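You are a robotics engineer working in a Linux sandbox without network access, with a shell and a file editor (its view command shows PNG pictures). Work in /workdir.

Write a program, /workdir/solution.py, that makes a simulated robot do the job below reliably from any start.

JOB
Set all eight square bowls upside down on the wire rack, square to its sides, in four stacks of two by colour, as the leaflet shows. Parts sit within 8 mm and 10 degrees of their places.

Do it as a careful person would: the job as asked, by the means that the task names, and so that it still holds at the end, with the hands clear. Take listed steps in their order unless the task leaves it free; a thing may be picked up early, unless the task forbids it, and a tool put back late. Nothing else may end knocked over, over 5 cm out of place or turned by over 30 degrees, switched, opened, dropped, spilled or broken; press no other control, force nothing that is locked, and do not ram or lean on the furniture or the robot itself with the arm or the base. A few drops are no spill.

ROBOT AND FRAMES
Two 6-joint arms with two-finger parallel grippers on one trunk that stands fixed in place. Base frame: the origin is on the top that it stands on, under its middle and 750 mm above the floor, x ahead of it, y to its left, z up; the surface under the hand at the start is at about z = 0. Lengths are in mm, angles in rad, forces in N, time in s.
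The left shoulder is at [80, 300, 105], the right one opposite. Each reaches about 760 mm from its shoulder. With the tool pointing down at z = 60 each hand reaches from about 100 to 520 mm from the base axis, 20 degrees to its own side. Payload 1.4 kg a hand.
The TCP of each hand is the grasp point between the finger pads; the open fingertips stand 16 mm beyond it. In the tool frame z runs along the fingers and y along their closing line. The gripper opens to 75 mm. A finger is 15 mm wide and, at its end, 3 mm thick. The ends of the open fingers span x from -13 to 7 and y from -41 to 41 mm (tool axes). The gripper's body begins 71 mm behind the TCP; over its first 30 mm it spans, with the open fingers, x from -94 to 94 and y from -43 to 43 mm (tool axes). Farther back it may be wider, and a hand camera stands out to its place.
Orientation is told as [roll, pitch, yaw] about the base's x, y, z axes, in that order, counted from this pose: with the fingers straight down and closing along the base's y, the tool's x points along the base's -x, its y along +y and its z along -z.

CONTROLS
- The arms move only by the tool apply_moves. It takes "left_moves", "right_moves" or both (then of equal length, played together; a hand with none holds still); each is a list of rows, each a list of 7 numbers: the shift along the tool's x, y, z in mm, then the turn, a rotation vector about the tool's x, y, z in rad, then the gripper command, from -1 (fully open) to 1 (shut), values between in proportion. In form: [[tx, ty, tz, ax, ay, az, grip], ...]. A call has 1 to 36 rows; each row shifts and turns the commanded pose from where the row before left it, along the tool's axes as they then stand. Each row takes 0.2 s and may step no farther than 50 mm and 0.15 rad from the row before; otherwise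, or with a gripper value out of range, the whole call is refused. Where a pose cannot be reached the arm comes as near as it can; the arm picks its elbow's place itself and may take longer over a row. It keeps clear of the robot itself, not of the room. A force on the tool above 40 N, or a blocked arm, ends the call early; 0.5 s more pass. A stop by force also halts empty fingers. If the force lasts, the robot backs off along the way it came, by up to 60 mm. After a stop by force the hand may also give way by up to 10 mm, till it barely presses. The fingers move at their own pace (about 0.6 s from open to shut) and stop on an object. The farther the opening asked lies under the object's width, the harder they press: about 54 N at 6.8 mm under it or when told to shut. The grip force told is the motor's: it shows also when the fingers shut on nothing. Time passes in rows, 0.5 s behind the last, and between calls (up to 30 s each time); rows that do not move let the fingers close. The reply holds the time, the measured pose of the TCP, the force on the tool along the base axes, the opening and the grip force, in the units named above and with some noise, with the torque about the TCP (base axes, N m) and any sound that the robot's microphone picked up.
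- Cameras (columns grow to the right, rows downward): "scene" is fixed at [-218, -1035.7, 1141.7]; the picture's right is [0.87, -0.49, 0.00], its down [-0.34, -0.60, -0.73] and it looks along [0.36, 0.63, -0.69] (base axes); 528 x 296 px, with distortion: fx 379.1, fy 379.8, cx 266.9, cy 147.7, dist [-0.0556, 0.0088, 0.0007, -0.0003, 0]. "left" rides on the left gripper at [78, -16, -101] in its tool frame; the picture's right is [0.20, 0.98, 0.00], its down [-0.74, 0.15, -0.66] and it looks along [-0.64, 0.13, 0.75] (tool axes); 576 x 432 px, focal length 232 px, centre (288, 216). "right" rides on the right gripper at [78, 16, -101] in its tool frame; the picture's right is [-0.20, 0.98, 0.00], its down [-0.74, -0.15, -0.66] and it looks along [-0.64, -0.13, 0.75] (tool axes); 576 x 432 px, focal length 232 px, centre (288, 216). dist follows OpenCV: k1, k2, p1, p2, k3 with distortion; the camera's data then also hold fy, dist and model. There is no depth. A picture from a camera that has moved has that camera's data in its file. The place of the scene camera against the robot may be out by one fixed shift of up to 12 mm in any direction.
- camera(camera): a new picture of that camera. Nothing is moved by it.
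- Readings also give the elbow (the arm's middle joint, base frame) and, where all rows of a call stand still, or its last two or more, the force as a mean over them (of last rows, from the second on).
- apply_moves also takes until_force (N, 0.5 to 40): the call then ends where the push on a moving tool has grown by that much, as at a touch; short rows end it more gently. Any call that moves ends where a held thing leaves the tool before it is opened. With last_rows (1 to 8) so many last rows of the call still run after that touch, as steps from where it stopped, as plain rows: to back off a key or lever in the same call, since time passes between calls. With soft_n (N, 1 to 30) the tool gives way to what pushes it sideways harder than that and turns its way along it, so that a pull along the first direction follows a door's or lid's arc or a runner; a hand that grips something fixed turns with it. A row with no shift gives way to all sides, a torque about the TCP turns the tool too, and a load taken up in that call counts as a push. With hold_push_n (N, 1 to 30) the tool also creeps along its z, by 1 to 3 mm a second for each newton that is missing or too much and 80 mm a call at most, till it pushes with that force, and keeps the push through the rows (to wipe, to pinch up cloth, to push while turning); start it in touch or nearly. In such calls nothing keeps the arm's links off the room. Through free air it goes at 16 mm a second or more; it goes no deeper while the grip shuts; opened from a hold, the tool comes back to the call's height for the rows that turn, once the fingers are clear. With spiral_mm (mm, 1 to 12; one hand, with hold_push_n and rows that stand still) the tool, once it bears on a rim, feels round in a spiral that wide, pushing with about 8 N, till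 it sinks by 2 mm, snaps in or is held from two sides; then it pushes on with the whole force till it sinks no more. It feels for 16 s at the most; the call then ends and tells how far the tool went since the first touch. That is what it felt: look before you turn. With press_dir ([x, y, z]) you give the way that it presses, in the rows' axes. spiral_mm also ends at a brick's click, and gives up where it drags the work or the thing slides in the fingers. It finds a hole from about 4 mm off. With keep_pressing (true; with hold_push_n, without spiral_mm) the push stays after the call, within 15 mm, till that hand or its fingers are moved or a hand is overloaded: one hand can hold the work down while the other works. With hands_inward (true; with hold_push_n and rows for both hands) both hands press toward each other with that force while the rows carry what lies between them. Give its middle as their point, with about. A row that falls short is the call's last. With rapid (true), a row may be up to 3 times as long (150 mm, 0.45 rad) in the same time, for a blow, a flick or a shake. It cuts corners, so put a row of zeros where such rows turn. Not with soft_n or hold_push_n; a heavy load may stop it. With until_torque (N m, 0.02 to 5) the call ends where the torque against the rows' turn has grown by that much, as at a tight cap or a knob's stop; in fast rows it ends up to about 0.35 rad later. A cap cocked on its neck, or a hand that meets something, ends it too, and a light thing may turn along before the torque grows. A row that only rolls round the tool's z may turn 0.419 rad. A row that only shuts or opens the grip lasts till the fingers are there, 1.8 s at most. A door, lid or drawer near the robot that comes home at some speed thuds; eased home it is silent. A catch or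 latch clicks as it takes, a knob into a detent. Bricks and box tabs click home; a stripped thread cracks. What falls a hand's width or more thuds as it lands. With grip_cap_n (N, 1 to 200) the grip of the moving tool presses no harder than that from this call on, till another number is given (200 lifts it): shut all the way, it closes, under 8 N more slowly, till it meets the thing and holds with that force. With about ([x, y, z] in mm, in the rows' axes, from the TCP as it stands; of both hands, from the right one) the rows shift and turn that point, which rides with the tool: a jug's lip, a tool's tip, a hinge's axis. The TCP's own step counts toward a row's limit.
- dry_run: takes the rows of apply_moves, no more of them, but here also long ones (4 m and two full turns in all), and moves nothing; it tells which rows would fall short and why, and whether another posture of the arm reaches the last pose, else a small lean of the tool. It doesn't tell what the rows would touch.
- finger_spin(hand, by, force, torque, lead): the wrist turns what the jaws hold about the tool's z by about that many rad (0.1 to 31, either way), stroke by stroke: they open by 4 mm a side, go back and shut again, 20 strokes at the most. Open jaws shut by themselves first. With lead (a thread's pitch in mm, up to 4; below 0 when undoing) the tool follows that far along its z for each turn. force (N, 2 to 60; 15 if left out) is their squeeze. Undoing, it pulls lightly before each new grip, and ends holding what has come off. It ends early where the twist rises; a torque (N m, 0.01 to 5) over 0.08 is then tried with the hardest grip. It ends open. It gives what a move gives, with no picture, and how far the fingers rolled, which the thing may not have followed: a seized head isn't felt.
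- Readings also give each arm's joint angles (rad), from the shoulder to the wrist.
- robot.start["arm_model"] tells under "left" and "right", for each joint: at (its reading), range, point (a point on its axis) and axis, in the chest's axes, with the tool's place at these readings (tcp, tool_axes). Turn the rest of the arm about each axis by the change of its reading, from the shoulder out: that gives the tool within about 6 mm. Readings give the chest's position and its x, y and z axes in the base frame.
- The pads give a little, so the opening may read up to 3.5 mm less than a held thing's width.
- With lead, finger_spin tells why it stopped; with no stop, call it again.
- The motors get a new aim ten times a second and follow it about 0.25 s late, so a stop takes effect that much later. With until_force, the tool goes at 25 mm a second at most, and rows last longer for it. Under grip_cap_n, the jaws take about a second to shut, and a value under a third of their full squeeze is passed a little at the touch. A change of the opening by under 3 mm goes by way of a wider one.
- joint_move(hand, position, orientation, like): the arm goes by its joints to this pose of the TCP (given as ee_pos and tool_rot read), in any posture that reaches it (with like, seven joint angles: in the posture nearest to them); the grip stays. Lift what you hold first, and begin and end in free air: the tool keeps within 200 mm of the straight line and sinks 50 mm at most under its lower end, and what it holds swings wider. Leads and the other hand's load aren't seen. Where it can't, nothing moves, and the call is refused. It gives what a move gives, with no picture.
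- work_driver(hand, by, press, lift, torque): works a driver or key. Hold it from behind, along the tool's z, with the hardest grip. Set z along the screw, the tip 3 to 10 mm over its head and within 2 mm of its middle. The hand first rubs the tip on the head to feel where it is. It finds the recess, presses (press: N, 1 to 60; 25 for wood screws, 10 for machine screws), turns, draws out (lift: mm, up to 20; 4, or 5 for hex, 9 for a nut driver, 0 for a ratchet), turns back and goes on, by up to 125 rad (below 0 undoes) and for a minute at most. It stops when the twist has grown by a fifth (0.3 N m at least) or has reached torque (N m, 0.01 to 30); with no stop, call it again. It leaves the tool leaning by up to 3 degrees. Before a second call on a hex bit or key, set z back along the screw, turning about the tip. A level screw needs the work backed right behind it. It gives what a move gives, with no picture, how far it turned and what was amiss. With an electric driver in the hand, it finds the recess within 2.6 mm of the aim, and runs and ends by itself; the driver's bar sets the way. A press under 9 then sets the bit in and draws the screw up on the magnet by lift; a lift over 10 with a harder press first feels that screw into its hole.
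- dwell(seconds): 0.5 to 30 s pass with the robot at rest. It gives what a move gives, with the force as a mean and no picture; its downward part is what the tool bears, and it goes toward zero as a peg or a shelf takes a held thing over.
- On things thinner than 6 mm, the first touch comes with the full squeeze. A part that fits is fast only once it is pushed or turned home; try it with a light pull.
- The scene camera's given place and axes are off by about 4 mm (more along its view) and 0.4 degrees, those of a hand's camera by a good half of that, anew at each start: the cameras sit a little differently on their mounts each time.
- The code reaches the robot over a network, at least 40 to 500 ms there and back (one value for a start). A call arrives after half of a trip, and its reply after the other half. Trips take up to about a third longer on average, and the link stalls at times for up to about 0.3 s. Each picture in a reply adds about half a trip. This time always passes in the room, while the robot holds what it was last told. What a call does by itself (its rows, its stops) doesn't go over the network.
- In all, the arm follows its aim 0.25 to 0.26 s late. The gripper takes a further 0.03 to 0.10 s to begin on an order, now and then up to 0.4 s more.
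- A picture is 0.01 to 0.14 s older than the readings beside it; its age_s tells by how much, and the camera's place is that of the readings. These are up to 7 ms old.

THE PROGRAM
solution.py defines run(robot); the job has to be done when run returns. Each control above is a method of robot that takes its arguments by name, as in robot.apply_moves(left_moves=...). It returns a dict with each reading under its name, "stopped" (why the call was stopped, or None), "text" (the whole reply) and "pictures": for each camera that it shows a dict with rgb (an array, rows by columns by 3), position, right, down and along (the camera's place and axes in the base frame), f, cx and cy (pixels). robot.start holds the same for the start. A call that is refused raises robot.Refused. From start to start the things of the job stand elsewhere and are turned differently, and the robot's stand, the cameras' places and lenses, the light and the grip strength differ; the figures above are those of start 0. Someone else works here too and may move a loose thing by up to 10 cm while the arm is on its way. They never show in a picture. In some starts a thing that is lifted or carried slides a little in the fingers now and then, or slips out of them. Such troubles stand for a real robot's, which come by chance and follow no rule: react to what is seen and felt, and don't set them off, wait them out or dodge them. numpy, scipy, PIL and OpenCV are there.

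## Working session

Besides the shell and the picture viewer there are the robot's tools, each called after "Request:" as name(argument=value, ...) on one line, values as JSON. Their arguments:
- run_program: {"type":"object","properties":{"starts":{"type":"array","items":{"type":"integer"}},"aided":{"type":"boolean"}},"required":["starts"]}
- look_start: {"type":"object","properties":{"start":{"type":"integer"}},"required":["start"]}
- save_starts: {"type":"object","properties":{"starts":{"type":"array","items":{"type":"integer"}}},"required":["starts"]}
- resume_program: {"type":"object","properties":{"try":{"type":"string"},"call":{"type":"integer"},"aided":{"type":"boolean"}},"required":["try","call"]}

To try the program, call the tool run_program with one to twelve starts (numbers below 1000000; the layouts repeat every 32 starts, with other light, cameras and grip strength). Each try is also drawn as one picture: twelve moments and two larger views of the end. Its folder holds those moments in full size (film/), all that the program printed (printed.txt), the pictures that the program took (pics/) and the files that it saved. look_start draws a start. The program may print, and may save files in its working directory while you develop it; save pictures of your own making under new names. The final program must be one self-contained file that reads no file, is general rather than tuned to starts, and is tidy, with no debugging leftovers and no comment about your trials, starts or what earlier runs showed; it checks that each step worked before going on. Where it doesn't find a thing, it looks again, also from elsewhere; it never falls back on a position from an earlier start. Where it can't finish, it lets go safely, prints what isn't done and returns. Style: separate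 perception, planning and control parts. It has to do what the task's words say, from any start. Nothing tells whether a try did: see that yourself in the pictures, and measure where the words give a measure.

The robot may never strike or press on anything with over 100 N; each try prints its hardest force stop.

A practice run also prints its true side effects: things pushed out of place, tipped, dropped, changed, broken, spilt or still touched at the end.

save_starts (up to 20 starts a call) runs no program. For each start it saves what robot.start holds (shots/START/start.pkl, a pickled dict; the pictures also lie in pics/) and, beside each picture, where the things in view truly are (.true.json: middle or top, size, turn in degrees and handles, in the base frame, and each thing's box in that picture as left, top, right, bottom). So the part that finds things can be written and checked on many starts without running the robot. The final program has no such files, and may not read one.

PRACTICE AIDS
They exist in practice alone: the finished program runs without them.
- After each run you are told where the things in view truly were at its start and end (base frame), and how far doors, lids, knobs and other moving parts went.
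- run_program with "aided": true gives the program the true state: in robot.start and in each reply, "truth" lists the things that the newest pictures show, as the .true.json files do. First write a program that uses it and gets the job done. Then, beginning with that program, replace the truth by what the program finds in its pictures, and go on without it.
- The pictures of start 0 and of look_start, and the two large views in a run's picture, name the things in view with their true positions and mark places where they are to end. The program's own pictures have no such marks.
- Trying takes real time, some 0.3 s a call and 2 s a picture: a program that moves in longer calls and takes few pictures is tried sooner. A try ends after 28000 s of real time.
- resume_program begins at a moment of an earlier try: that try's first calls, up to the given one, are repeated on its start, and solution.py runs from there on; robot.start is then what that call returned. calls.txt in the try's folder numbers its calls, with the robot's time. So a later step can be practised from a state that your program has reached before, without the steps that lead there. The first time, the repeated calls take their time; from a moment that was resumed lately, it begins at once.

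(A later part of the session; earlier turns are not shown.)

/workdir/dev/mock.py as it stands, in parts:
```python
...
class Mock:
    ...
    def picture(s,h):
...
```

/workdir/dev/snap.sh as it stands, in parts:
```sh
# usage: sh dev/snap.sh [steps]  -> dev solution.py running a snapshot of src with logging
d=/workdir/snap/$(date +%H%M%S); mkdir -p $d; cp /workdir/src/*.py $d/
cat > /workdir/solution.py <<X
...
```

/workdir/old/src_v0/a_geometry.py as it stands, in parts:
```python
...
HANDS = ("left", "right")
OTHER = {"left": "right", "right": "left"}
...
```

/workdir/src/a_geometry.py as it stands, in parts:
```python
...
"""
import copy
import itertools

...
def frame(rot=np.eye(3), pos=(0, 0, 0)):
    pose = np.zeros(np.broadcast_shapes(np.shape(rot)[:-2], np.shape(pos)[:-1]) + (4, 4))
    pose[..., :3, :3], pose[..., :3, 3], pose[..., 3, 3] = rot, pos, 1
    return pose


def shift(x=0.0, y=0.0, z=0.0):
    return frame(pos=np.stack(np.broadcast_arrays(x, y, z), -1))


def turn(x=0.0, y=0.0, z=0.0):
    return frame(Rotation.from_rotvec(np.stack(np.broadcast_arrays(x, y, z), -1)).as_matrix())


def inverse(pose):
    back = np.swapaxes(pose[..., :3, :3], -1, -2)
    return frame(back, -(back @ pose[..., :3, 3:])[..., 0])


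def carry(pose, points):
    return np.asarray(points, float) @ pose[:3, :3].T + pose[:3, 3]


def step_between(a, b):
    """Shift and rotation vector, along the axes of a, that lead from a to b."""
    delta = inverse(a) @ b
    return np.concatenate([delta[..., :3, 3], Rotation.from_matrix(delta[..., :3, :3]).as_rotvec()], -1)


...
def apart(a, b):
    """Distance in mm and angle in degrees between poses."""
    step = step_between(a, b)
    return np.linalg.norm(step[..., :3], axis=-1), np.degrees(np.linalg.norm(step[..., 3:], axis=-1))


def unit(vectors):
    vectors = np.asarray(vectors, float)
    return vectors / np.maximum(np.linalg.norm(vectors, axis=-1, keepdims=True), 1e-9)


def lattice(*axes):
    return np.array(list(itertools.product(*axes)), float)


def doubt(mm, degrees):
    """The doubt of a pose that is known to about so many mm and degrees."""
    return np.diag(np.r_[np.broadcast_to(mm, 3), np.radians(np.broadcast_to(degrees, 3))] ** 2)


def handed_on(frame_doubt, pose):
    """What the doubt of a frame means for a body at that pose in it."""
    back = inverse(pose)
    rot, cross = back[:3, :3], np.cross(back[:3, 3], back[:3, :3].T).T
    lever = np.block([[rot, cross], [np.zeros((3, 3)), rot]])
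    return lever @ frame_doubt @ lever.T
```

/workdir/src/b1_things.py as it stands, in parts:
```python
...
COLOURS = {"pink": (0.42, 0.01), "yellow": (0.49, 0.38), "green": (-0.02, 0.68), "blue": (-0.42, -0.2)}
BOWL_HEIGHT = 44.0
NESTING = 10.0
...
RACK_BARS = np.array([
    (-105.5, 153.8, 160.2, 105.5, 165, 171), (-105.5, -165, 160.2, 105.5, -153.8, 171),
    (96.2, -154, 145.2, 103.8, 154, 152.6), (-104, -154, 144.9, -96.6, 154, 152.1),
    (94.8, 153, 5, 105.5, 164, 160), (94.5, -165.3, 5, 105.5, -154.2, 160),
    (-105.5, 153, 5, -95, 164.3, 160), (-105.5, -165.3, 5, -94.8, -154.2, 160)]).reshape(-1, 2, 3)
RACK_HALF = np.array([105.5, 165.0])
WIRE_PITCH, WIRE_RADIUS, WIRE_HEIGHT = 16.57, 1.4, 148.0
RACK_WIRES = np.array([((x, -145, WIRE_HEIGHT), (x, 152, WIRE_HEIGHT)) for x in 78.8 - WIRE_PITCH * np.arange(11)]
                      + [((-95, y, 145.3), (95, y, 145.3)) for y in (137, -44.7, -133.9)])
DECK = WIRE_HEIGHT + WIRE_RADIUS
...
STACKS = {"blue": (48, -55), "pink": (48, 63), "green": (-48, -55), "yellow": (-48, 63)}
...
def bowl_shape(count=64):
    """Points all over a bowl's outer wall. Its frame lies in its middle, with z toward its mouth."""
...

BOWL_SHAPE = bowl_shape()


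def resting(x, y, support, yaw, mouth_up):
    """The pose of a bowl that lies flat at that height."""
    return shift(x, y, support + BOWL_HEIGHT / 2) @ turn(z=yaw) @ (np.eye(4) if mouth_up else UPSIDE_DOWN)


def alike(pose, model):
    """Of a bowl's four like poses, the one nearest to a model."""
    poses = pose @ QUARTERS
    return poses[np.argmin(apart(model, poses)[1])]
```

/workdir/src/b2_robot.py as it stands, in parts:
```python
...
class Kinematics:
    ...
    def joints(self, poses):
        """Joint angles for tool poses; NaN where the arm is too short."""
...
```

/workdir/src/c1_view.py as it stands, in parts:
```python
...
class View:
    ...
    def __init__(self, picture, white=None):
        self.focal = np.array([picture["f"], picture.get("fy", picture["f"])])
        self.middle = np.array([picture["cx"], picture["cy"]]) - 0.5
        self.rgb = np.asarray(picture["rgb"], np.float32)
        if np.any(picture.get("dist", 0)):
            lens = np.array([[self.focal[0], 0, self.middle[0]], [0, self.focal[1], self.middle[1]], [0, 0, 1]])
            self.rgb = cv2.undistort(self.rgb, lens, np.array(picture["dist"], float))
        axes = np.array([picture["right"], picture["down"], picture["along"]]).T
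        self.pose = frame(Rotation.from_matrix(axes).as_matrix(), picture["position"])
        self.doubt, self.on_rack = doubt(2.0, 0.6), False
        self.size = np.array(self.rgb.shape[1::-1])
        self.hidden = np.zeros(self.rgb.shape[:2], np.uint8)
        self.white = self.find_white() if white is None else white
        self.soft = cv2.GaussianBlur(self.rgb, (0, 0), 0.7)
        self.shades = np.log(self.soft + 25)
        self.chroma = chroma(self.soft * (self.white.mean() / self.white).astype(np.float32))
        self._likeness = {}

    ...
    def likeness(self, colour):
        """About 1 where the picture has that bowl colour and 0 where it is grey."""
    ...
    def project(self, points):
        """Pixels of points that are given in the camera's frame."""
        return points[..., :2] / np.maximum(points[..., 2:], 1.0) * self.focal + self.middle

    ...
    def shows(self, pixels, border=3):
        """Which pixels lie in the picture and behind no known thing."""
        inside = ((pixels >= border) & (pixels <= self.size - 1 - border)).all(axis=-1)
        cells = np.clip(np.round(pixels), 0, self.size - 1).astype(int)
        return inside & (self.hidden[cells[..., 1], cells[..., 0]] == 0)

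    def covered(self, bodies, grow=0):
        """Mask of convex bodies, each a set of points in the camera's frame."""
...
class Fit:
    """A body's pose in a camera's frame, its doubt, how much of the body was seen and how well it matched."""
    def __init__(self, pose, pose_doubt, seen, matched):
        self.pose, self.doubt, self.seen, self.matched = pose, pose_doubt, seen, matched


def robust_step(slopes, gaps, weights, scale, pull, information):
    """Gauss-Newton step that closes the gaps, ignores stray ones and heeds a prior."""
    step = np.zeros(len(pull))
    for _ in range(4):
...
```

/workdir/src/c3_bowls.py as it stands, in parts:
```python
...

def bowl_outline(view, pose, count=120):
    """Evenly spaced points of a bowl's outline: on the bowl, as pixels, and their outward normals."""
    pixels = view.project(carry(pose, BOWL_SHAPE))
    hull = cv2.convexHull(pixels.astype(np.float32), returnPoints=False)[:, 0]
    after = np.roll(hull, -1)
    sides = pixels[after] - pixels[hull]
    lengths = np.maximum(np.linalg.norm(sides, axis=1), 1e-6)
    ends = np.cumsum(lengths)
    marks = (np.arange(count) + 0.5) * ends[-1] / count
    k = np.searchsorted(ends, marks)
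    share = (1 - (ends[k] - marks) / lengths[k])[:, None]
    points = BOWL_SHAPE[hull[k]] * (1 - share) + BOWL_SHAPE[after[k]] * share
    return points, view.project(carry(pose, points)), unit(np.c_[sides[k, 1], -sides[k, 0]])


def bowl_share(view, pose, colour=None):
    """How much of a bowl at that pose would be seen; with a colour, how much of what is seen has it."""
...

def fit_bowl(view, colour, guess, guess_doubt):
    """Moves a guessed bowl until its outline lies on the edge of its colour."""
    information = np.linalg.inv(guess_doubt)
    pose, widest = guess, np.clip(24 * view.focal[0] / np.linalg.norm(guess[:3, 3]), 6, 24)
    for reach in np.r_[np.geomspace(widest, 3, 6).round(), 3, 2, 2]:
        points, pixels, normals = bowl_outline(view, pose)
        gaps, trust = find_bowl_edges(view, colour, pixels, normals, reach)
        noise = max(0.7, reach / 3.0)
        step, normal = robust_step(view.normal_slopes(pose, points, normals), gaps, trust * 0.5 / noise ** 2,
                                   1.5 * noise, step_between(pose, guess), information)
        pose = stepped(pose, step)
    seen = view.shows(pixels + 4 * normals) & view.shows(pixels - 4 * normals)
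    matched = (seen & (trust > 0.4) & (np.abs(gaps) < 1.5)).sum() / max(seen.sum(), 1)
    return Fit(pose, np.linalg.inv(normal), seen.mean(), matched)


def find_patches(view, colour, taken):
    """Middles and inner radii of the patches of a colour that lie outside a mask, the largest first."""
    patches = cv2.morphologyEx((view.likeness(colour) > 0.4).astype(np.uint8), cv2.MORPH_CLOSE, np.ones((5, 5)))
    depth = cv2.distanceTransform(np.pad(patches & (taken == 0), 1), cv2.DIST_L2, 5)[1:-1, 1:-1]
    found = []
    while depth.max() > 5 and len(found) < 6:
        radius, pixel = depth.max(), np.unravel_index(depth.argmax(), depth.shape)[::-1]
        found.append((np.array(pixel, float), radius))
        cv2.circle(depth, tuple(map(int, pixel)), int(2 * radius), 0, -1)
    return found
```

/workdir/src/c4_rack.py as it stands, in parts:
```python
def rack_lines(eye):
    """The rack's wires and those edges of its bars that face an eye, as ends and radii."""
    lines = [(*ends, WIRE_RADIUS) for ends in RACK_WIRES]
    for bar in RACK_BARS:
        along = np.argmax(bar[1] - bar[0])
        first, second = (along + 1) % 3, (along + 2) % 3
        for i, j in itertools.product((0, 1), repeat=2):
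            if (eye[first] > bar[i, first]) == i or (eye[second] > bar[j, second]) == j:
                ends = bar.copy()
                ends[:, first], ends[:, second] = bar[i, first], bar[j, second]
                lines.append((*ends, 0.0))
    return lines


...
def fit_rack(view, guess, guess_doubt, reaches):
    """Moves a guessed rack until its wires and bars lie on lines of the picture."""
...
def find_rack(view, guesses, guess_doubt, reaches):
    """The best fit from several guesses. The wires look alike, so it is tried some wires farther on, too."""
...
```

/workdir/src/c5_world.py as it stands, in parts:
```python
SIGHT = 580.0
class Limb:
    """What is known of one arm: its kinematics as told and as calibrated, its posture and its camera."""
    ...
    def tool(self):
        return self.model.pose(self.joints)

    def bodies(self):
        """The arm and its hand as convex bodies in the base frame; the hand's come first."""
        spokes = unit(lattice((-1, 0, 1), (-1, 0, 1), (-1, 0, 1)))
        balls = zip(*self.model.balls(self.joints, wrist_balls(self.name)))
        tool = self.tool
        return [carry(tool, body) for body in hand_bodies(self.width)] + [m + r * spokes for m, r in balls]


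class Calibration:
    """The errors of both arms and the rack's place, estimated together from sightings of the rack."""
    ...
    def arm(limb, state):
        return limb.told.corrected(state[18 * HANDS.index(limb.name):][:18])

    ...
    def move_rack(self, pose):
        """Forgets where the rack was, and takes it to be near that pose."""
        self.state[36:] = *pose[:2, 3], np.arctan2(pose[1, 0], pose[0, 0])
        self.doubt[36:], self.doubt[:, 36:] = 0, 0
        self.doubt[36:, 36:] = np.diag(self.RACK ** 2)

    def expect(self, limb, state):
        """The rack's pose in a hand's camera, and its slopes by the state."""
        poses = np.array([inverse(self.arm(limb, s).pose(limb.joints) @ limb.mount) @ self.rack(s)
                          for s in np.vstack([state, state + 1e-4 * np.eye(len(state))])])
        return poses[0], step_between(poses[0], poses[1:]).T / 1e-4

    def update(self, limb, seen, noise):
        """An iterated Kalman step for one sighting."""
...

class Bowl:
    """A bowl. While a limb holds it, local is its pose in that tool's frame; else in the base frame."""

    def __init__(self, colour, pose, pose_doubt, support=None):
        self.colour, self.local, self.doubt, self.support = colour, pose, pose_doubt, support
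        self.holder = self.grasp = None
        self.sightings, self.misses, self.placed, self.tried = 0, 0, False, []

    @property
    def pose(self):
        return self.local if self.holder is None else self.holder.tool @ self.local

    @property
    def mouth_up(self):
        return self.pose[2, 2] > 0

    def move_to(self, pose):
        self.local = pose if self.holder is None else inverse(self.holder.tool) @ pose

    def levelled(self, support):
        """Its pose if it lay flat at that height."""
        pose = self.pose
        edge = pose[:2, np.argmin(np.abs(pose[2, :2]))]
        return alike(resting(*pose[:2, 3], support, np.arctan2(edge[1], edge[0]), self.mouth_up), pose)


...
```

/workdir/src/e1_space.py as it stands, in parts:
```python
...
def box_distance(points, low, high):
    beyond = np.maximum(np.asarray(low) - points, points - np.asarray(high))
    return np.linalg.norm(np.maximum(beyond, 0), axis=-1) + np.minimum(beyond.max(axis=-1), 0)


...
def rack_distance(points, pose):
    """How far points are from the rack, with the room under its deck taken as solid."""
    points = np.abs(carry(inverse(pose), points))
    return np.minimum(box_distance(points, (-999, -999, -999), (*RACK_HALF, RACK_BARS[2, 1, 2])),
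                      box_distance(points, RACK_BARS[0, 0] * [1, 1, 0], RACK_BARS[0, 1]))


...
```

```bash
cd /workdir; mkdir -p old/src_v2; cp src/*.py old/src_v2/; python - <<'X'
import re
def sub(f,a,b,n=1):
    s=open('src/'+f).read(); assert s.count(a)>=1,(f,a); open('src/'+f,'w').write(s.replace(a,b) if n==0 else s.replace(a,b,n))
# rack model: origin
sub('b1_things.py','''    (-105.5, 153.8, 160.2, 105.5, 165, 171), (-105.5, -165, 160.2, 105.5, -153.8, 171),
    (96.2, -154, 145.2, 103.8, 154, 152.6), (-104, -154, 144.9, -96.6, 154, 152.1),
    (94.8, 153, 5, 105.5, 164, 160), (94.5, -165.3, 5, 105.5, -154.2, 160),
    (-105.5, 153, 5, -95, 164.3, 160), (-105.5, -165.3, 5, -94.8, -154.2, 160)]).reshape(-1, 2, 3)''',
'''    (-105.5, 155.4, 160.2, 105.5, 166.6, 171), (-105.5, -163.4, 160.2, 105.5, -152.2, 171),
    (96.2, -152.4, 145.2, 103.8, 155.6, 152.6), (-104, -152.4, 144.9, -96.6, 155.6, 152.1),
    (94.8, 154.6, 5, 105.5, 165.6, 160), (94.5, -163.7, 5, 105.5, -152.6, 160),
    (-105.5, 154.6, 5, -95, 165.9, 160), (-105.5, -163.7, 5, -94.8, -152.6, 160)]).reshape(-1, 2, 3)''')
sub('b1_things.py','((x, -145, WIRE_HEIGHT), (x, 152, WIRE_HEIGHT))','((x, -143, WIRE_HEIGHT), (x, 153, WIRE_HEIGHT))')
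sub('b1_things.py','(137, -44.7, -133.9)','(138.6, -43.1, -132.3)')
sub('b1_things.py','BOWL_SHAPE = bowl_shape()\n','BOWL_SHAPE = bowl_shape()\nPAIR_SHAPE = np.vstack([BOWL_SHAPE, BOWL_SHAPE[-64:] + (0, 0, NESTING)])\n')
sub('e1_space.py','box_distance(points, RACK_BARS[0, 0] * [1, 1, 0], RACK_BARS[0, 1])','box_distance(points, RACK_BARS[0, 0] * [1, 1, 0] - [0, 3, 0], RACK_BARS[0, 1])')
# outline of any shape
sub('c3_bowls.py','def bowl_outline(view, pose, count=120):','def bowl_outline(view, pose, count=120, shape=BOWL_SHAPE):')
sub('c3_bowls.py','pixels = view.project(carry(pose, BOWL_SHAPE))','pixels = view.project(carry(pose, shape))')
sub('c3_bowls.py','BOWL_SHAPE[hull[k]] * (1 - share) + BOWL_SHAPE[after[k]] * share','shape[hull[k]] * (1 - share) + shape[after[k]] * share')
sub('c3_bowls.py','def fit_bowl(view, colour, guess, guess_doubt):\n    """Moves a guessed bowl until','def fit_bowl(view, colour, guess, guess_doubt, shape=BOWL_SHAPE):\n    """Moves a guessed bowl, or a nested pair, until')
sub('c3_bowls.py','points, pixels, normals = bowl_outline(view, pose)','points, pixels, normals = bowl_outline(view, pose, shape=shape)')
X
sed -n '/^class World/,$p' src/c5_world.py > /dev/null; python - <<'X'
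s=open('/workdir/src/c5_world.py').read()
head=s[:s.index('class Bowl:')]
open('/workdir/src/c5_world.py','w').write(head.rstrip()+'''


class HandView(View):
    """A hand's picture, with its camera's pose as calibrated and the arms as they stood before it."""

    def __init__(self, picture, limb, other):
        super().__init__(picture, limb.white)
        limb.joints = limb.told.joints(self.pose @ inverse(limb.told_mount))
        self.limb, self.pose = limb, limb.tool @ limb.mount
        self.doubt, self.on_rack = doubt(2.0, 0.6), False
        self.own_hand = self.covered([self.own(body) for body in limb.bodies()[:10]], 2)
        self.other_arm = [self.own(body) for body in other.bodies()]

    def own(self, points):
        """Points of the base frame in the camera's frame."""
        return carry(inverse(self.pose), points)

    def arms(self, within=np.inf):
        """Mask of the own hand, and of what is nearer than so far of the other arm."""
        near = [body for body in self.other_arm if np.linalg.norm(body.mean(axis=0)) < within]
        return self.own_hand | self.covered(near, 2)

    def ray(self, pixel):
        return self.pose[:3, :3] @ unit(self.rays(pixel))

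    def in_plain_sight(self, points):
        """At which points a bowl would have been found in this picture."""
        self.hidden = cv2.dilate(self.arms(), np.ones((31, 31)))
        points = self.own(points)
        near = (points[:, 2] > 80) & (np.linalg.norm(points, axis=1) < SIGHT - 60)
        return near & self.shows(self.project(points), 45)


class Bowl:
    """A bowl. While a limb holds it, local is its pose in that tool's frame; else in the base frame."""

    def __init__(self, colour, pose, pose_doubt=None, support=None):
        self.colour, self.local, self.doubt, self.support = colour, pose, pose_doubt, support
        self.holder = self.grasp = None
        self.sightings, self.misses, self.placed, self.tried = 0, 0, False, []

    @property
    def pose(self):
        return self.local if self.holder is None else self.holder.tool @ self.local

    @property
    def middle(self):
        return self.pose[:3, 3]

    @property
    def mouth_up(self):
        return self.pose[2, 2] > 0

    @property
    def body(self):
        return carry(self.pose, BOWL_SHAPE[::4])

    def move_to(self, pose):
        self.local = pose if self.holder is None else inverse(self.holder.tool) @ pose

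    def levelled(self, support):
        """Its pose if it lay flat at that height."""
        pose = self.pose
        edge = pose[:2, np.argmin(np.abs(pose[2, :2]))]
        return alike(resting(*pose[:2, 3], support, np.arctan2(edge[1], edge[0]), self.mouth_up), pose)
''')
X
cat > src/c6_world.py <<'X'
class World:
    """Where the arms, the rack and the bowls are, as the hands' cameras tell."""

    CAMERA = doubt(1.0, 0.25)
    SLIDE = doubt((5, 1.5, 5), (3, 9, 3))
    LYING = doubt((0, 0, 0.7), (0.7, 0.7, 0))
    NUDGED, SHIFTED, TUMBLED = doubt((2, 2, 0), (0, 0, 3)), doubt((15, 15, 0), (0, 0, 15)), doubt(15, 25)
    TUMBLES = np.array([turn(z=heading) @ turn(y=tilt) @ turn(z=twist) for twist in (0, np.pi / 4)
                        for tilt, count in ((0, 1), (0.7, 5), (1.6, 6), (2.5, 6), (np.pi, 1))
                        for heading in np.arange(count) * 2 * np.pi / count])

    def __init__(self, start):
        self.limbs = {name: Limb(start, name) for name in HANDS}
        self.calibration = Calibration()
        self.rack = None
        self.bowls, self.lost = [], []
        self.glimpses = collections.deque(maxlen=5)
        self.between_hands = shift(*np.mean([limb.tool[:2, 3] for limb in self.limbs.values()], axis=0))

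    @property
    def rack_guess(self):
        """Where to look for the rack."""
        return self.between_hands if self.rack is None else self.rack

    def forget(self, bowl):
        self.bowls.remove(bowl)
        self.lost.append(bowl.middle)

    def other(self, limb):
        return self.limbs[OTHER[limb.name]]

    def held_by(self, limb):
        return next((bowl for bowl in self.bowls if bowl.holder is limb), None)

    def missing(self):
        return [colour for colour in STACKS for _ in range(2 - sum(b.colour == colour for b in self.bowls))]

    def twin(self, bowl):
        return next((other for other in self.bowls if other.colour == bowl.colour and other is not bowl), None)

    def over_deck(self, point, beyond=0.0):
        return self.rack is not None and (np.abs(carry(inverse(self.rack), point)[:2]) < RACK_HALF + beyond).all()

    def on_rack(self, bowl):
        return bowl.holder is None and bowl.middle[2] > DECK and self.over_deck(bowl.middle, 30)

    def covers(self, upper, lower):
        """Whether one bowl lies in or on another."""
        offset = upper.middle - lower.middle
        return upper.holder is None and offset[2] > NESTING / 2 and np.hypot(*offset[:2]) < 30 + 2 * offset[2] < 140

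    def nested_under(self, bowl):
        """The bowl's twin, if the two make a stack upside down."""
        twin = self.twin(bowl)
        if twin is None or bowl.holder or twin.holder or bowl.mouth_up:
            return None
        return twin if np.linalg.norm(carry(bowl.pose, (0, 0, NESTING)) - twin.middle) < 0.7 * NESTING else None

    def expect_rack(self, view):
        """Masks what hides the rack, and gives its expected pose in the camera's frame and the doubt of that."""
        coloured = np.max([view.likeness(colour) for colour in COLOURS], axis=0) > 0.6
        view.hidden = view.arms() | cv2.dilate(coloured.astype(np.uint8), np.ones((5, 5)))
        expected, slopes = self.calibration.expect(view.limb, self.calibration.state)
        return expected, slopes @ self.calibration.doubt @ slopes.T + handed_on(view.doubt, expected)

    def note_rack(self, view, fit):
        """Calibrates on a sighting of the rack; the bowls on it go along with it."""
        calibration = self.calibration
        calibration.update(view.limb, fit.pose, fit.doubt + handed_on(self.CAMERA, fit.pose))
        rack = calibration.rack(calibration.state)
        for bowl in filter(self.on_rack, self.bowls):
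            bowl.local = rack @ inverse(self.rack) @ bowl.local
        self.rack = rack
        for limb in self.limbs.values():
            limb.model = calibration.arm(limb, calibration.state)
        view.pose, view.doubt, view.on_rack = rack @ inverse(fit.pose), self.CAMERA, True

    def sight_rack(self, view, widely=False):
        """Finds the rack where it is expected, or widely round there."""
        if self.rack is None:
            if not widely:
                return False
            self.calibration.move_rack(self.rack_guess)
        expected, known = self.expect_rack(view)
        loose = known + handed_on(doubt(3, 1), expected)
        if widely:
            x, y = lattice(range(-135, 136, 45), range(-135, 136, 45)).T
            yaw = 0.15 * np.resize([-1, 1], len(x)) * (self.rack is not None)
            guesses = inverse(view.pose) @ self.rack_guess @ shift(x, y) @ turn(z=yaw)
            fit = find_rack(view, guesses, loose + doubt((20, 20, 0), (0, 0, 6)), (36, 8))
        else:
            fit = find_rack(view, [expected], loose, (36, 8) if np.trace(known[:3, :3]) > 150 else (14, 6))
        if not fit.matched > RACK_MATCH:
            return False
        if self.rack is None or fit.surprises(expected, known):
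            self.calibration.move_rack(view.pose @ fit.pose)
        self.note_rack(view, fit)
        return True

    def rack_unchanged(self, view):
        """A quick check from close by: whether the rack and the bowls on it show where they are expected."""
        expected, known = self.expect_rack(view)
        fit = fit_rack(view, expected, known, (8,))
        if not fit.matched > RACK_MATCH or fit.surprises(expected, known):
            return False
        for bowl in filter(self.on_rack, self.bowls):
            self.hide_before(view, bowl, [self.nested_under(bowl)])
            pose = inverse(view.pose) @ bowl.pose
            if bowl_share(view, pose) > 0.3 and bowl_share(view, pose, bowl.colour) < 0.65:
                return False
        self.note_rack(view, fit)
        return True

    def hide_before(self, view, bowl, ignoring=()):
        """Masks what stands before a bowl, and bowls of its colour that would blur its outline."""
        distance = np.linalg.norm(view.own(bowl.middle))
        view.hidden = view.arms(distance + 15)
        if bowl.middle[2] < DECK and bowl.holder is None:
            view.hidden |= view.covered([view.own(carry(self.rack, lattice(*bar.T))) for bar in RACK_BARS], 1)
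        own = view.covered([view.own(bowl.body)])
        for other in self.bowls:
            if other is not bowl and other not in ignoring:
                if other.colour == bowl.colour:
                    view.hidden |= cv2.dilate(view.covered([view.own(other.body)]) & ~own, np.ones((3, 3)))
                elif np.linalg.norm(view.own(other.middle)) < distance:
                    view.hidden |= view.covered([view.own(other.body)], 2)

    def fit(self, view, bowl, pose_doubt, ignoring=(), shape=BOWL_SHAPE):
        """Fits a bowl to a picture, starting from where it is taken to be."""
        self.hide_before(view, bowl, ignoring)
        guess = inverse(view.pose) @ (bowl.pose if bowl.support is None else bowl.levelled(bowl.support))
        if bowl.holder is not view.limb:
            pose_doubt = pose_doubt + handed_on(view.doubt, guess)
        return fit_bowl(view, bowl.colour, guess, pose_doubt, shape)

    def note_bowl(self, view, bowl, fit):
        bowl.move_to(view.pose @ fit.pose)
        bowl.doubt, bowl.sightings = fit.doubt + handed_on(self.CAMERA, fit.pose), bowl.sightings + 1

    def lying_at(self, view, colour, pixel, ignoring, or_pair):
        """What best explains a patch of a colour: a bowl flat on the table or the rack, or a stack of two there."""
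        ray, best = view.ray(pixel), (Fit(None, None, 0.0, 0.0), None)
        for support in (0.0, DECK, DECK + NESTING)[:2 + or_pair]:
            distance = (support + BOWL_HEIGHT / 2 - view.pose[2, 3]) / ray[2]
            point = view.pose[:3, 3] + distance * ray
            if not 80 < distance < SIGHT or support and not self.over_deck(point):
                continue
            shape, ways_up = (PAIR_SHAPE, [False]) if support > DECK else (BOWL_SHAPE, [True, False])
            for mouth_up, yaw in itertools.product(ways_up, (0, np.pi / 6, np.pi / 3)):
                bowl = Bowl(colour, resting(*point[:2], support, yaw, mouth_up), support=support)
                fit = self.fit(view, bowl, self.LYING + self.SHIFTED, ignoring, shape)
                if fit.seen > 0.5 and fit.matched > best[0].matched and bowl_share(view, fit.pose, colour) > 0.75:
                    best = fit, support
        return best

    def pair_up(self, bowl, paired):
        """Notes that a bowl's twin lies nested under it, or that it does not."""
        twin = self.twin(bowl)
        if paired:
            if twin is None:
                twin = Bowl(bowl.colour, None)
                self.bowls.append(twin)
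            twin.local, twin.doubt, twin.support = bowl.pose @ shift(z=NESTING), bowl.doubt, None
        elif twin is not None and np.linalg.norm(twin.middle - bowl.middle) < 2 * NESTING:
            self.forget(twin)

    def track(self, view, bowl):
        """Fits a known bowl anew. Tells whether that worked, or None if the picture does not tell."""
        inner = self.nested_under(bowl)
        self.hide_before(view, bowl, [inner])
        guess = inverse(view.pose) @ bowl.pose
        if bowl_share(view, guess) < 0.5:
            return None
        still_there = bowl_share(view, guess, bowl.colour) > 0.8
        known = bowl.doubt if bowl.support is None else self.LYING
        if bowl.holder is not None:
            known = handed_on(self.SLIDE, bowl.local)
        shape, paired = (BOWL_SHAPE, None) if inner is None else (PAIR_SHAPE, True)
        fit = self.fit(view, bowl, known + self.NUDGED, [inner], shape)
        if fit.matched < 0.85:
            fit = max(fit, self.fit(view, bowl, known + self.SHIFTED, [inner], shape), key=lambda f: f.matched)
        if fit.matched < 0.85 and bowl.holder is None:
            rival, support = self.lying_at(view, bowl.colour, view.project(fit.pose[:3, 3]), [bowl, inner],
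                                           inner is not None or self.twin(bowl) is None)
            if rival.matched > max(fit.matched + 0.1, 0.8):
                fit, bowl.support, paired = rival, support, support > DECK
        if fit.seen < 0.3 or fit.matched < 0.7:
            bowl.misses += fit.seen > 0.6 and fit.matched < 0.6
            return None if still_there and bowl.misses < 3 else False
        self.note_bowl(view, bowl, fit)
        bowl.misses = 0
        if paired is not None:
            self.pair_up(bowl, paired)
        return True

    def tumbled_at(self, colour, *glimpses):
        """A bowl in any pose that explains patches in two pictures, if their rays cross."""
        (first, ray), (second, other_ray) = glimpses
        eyes, rays = np.array([first.pose[:3, 3], second.pose[:3, 3]]), np.array([ray, other_ray])
        distances = np.linalg.lstsq(np.c_[ray, -other_ray], eyes[1] - eyes[0], rcond=None)[0]
        points = eyes + distances[:, None] * rays
        if ray @ other_ray > 0.97 or np.linalg.norm(points[0] - points[1]) > 35 \
                or not 80 < distances.min() <= distances.max() < SIGHT or not 0 < points[0, 2] < DECK + 130:
            return None
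        best = 0.75, None
        for tumble in self.TUMBLES:
            bowl, matches = Bowl(colour, shift(*points.mean(axis=0)) @ tumble, self.TUMBLED), []
            for view, slack in ((first, 0), (second, 0.1), (first, 0), (second, 0)):
                fit = self.fit(view, bowl, bowl.doubt + slack * self.TUMBLED)
                if fit.seen < 0.35 or fit.matched < 0.5 or bowl_share(view, fit.pose, colour) < 0.75:
                    break
                self.note_bowl(view, bowl, fit)
                matches.append(fit.matched)
            else:
                best = max(best, (min(matches[2:]), bowl), key=lambda option: option[0])
        return best[1]

    def discover(self, view, colour):
        """Looks for a bowl of that colour that is not yet known, and gives it."""
        known = view.covered([view.own(bowl.body) for bowl in self.bowls if bowl.colour == colour], 2)
        pixels = find_patches(view, colour, known)
        for pixel in pixels:
            fit, support = self.lying_at(view, colour, pixel, [], self.missing().count(colour) == 2)
            if fit.seen > 0.55 and fit.matched > 0.8:
                bowl = Bowl(colour, None, support=support)
                self.note_bowl(view, bowl, fit)
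                self.bowls.append(bowl)
                self.pair_up(bowl, support > DECK)
                return bowl
        rays = [ray for ray in map(view.ray, pixels) if ray[2] < -0.25][:2]
        earlier = [(old, ray) for its_colour, old, ray in self.glimpses if its_colour == colour and old is not view]
        self.glimpses.extend((colour, view, ray) for ray in rays)
        for ray, glimpse in itertools.product(rays, reversed(earlier)):
            bowl = self.tumbled_at(colour, glimpse, (view, ray))
            if bowl is not None:
                self.bowls.append(bowl)
                return bowl
        return None

    def come_to_rest(self, bowl):
        """Notes that a bowl lies flat once it was seen so twice."""
        if bowl.holder is None and bowl.support is None and bowl.sightings >= 2:
            for support in (0.0, DECK, DECK + NESTING):
                distance, angle = apart(bowl.pose, bowl.levelled(support))
                if distance < 4 and angle < 6:
                    bowl.support = support

    def sight_bowls(self, view, target=None):
        """Follows the known bowls, forgets those that are gone and looks for the missing. Gives those it saw."""
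        seen = []
        for bowl in sorted(self.bowls, key=lambda b: apart(b.pose, view.pose)[0]):
            out_of_sight = self.on_rack(bowl) and not view.on_rack or apart(bowl.pose, view.pose)[0] > SIGHT
            if bowl is not target and (bowl.holder or out_of_sight) or bowl not in self.bowls \
                    or any(self.covers(upper, bowl) for upper in self.bowls):
                continue
            verdict = self.track(view, bowl)
            if verdict:
                seen.append(bowl)
                self.come_to_rest(bowl)
            elif verdict is not None and bowl.holder is None:
                self.forget(bowl)
        for colour in STACKS:
            while colour in self.missing() and (bowl := self.discover(view, colour)):
                seen.append(bowl)
        return seen
X
python - <<'X'
def sub(f,a,b,n=1):
    s=open('/workdir/src/'+f).read(); assert s.count(a)>=1,(f,a); open('/workdir/src/'+f,'w').write(s.replace(a,b,n))
sub('a_geometry.py','import copy\n','import collections\nimport copy\n')
sub('c1_view.py','        self.doubt, self.on_rack = doubt(2.0, 0.6), False\n','')
sub('c1_view.py','''        self.pose, self.doubt, self.seen, self.matched = pose, pose_doubt, seen, matched
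''','''        self.pose, self.doubt, self.seen, self.matched = pose, pose_doubt, seen, matched

    def surprises(self, expected, expected_doubt):
        step = step_between(expected, self.pose)
        return step @ np.linalg.solve(expected_doubt + self.doubt, step) > 20
''')
sub('c4_rack.py','def rack_lines(eye):','RACK_MATCH = 0.07\n\n\ndef rack_lines(eye):')
sub('c3_bowls.py','"""Middles and inner radii of the patches','"""Middles of the patches')
sub('c3_bowls.py','found.append((np.array(pixel, float), radius))','found.append(np.array(pixel, float))')
X
```

```text
(no output)
```

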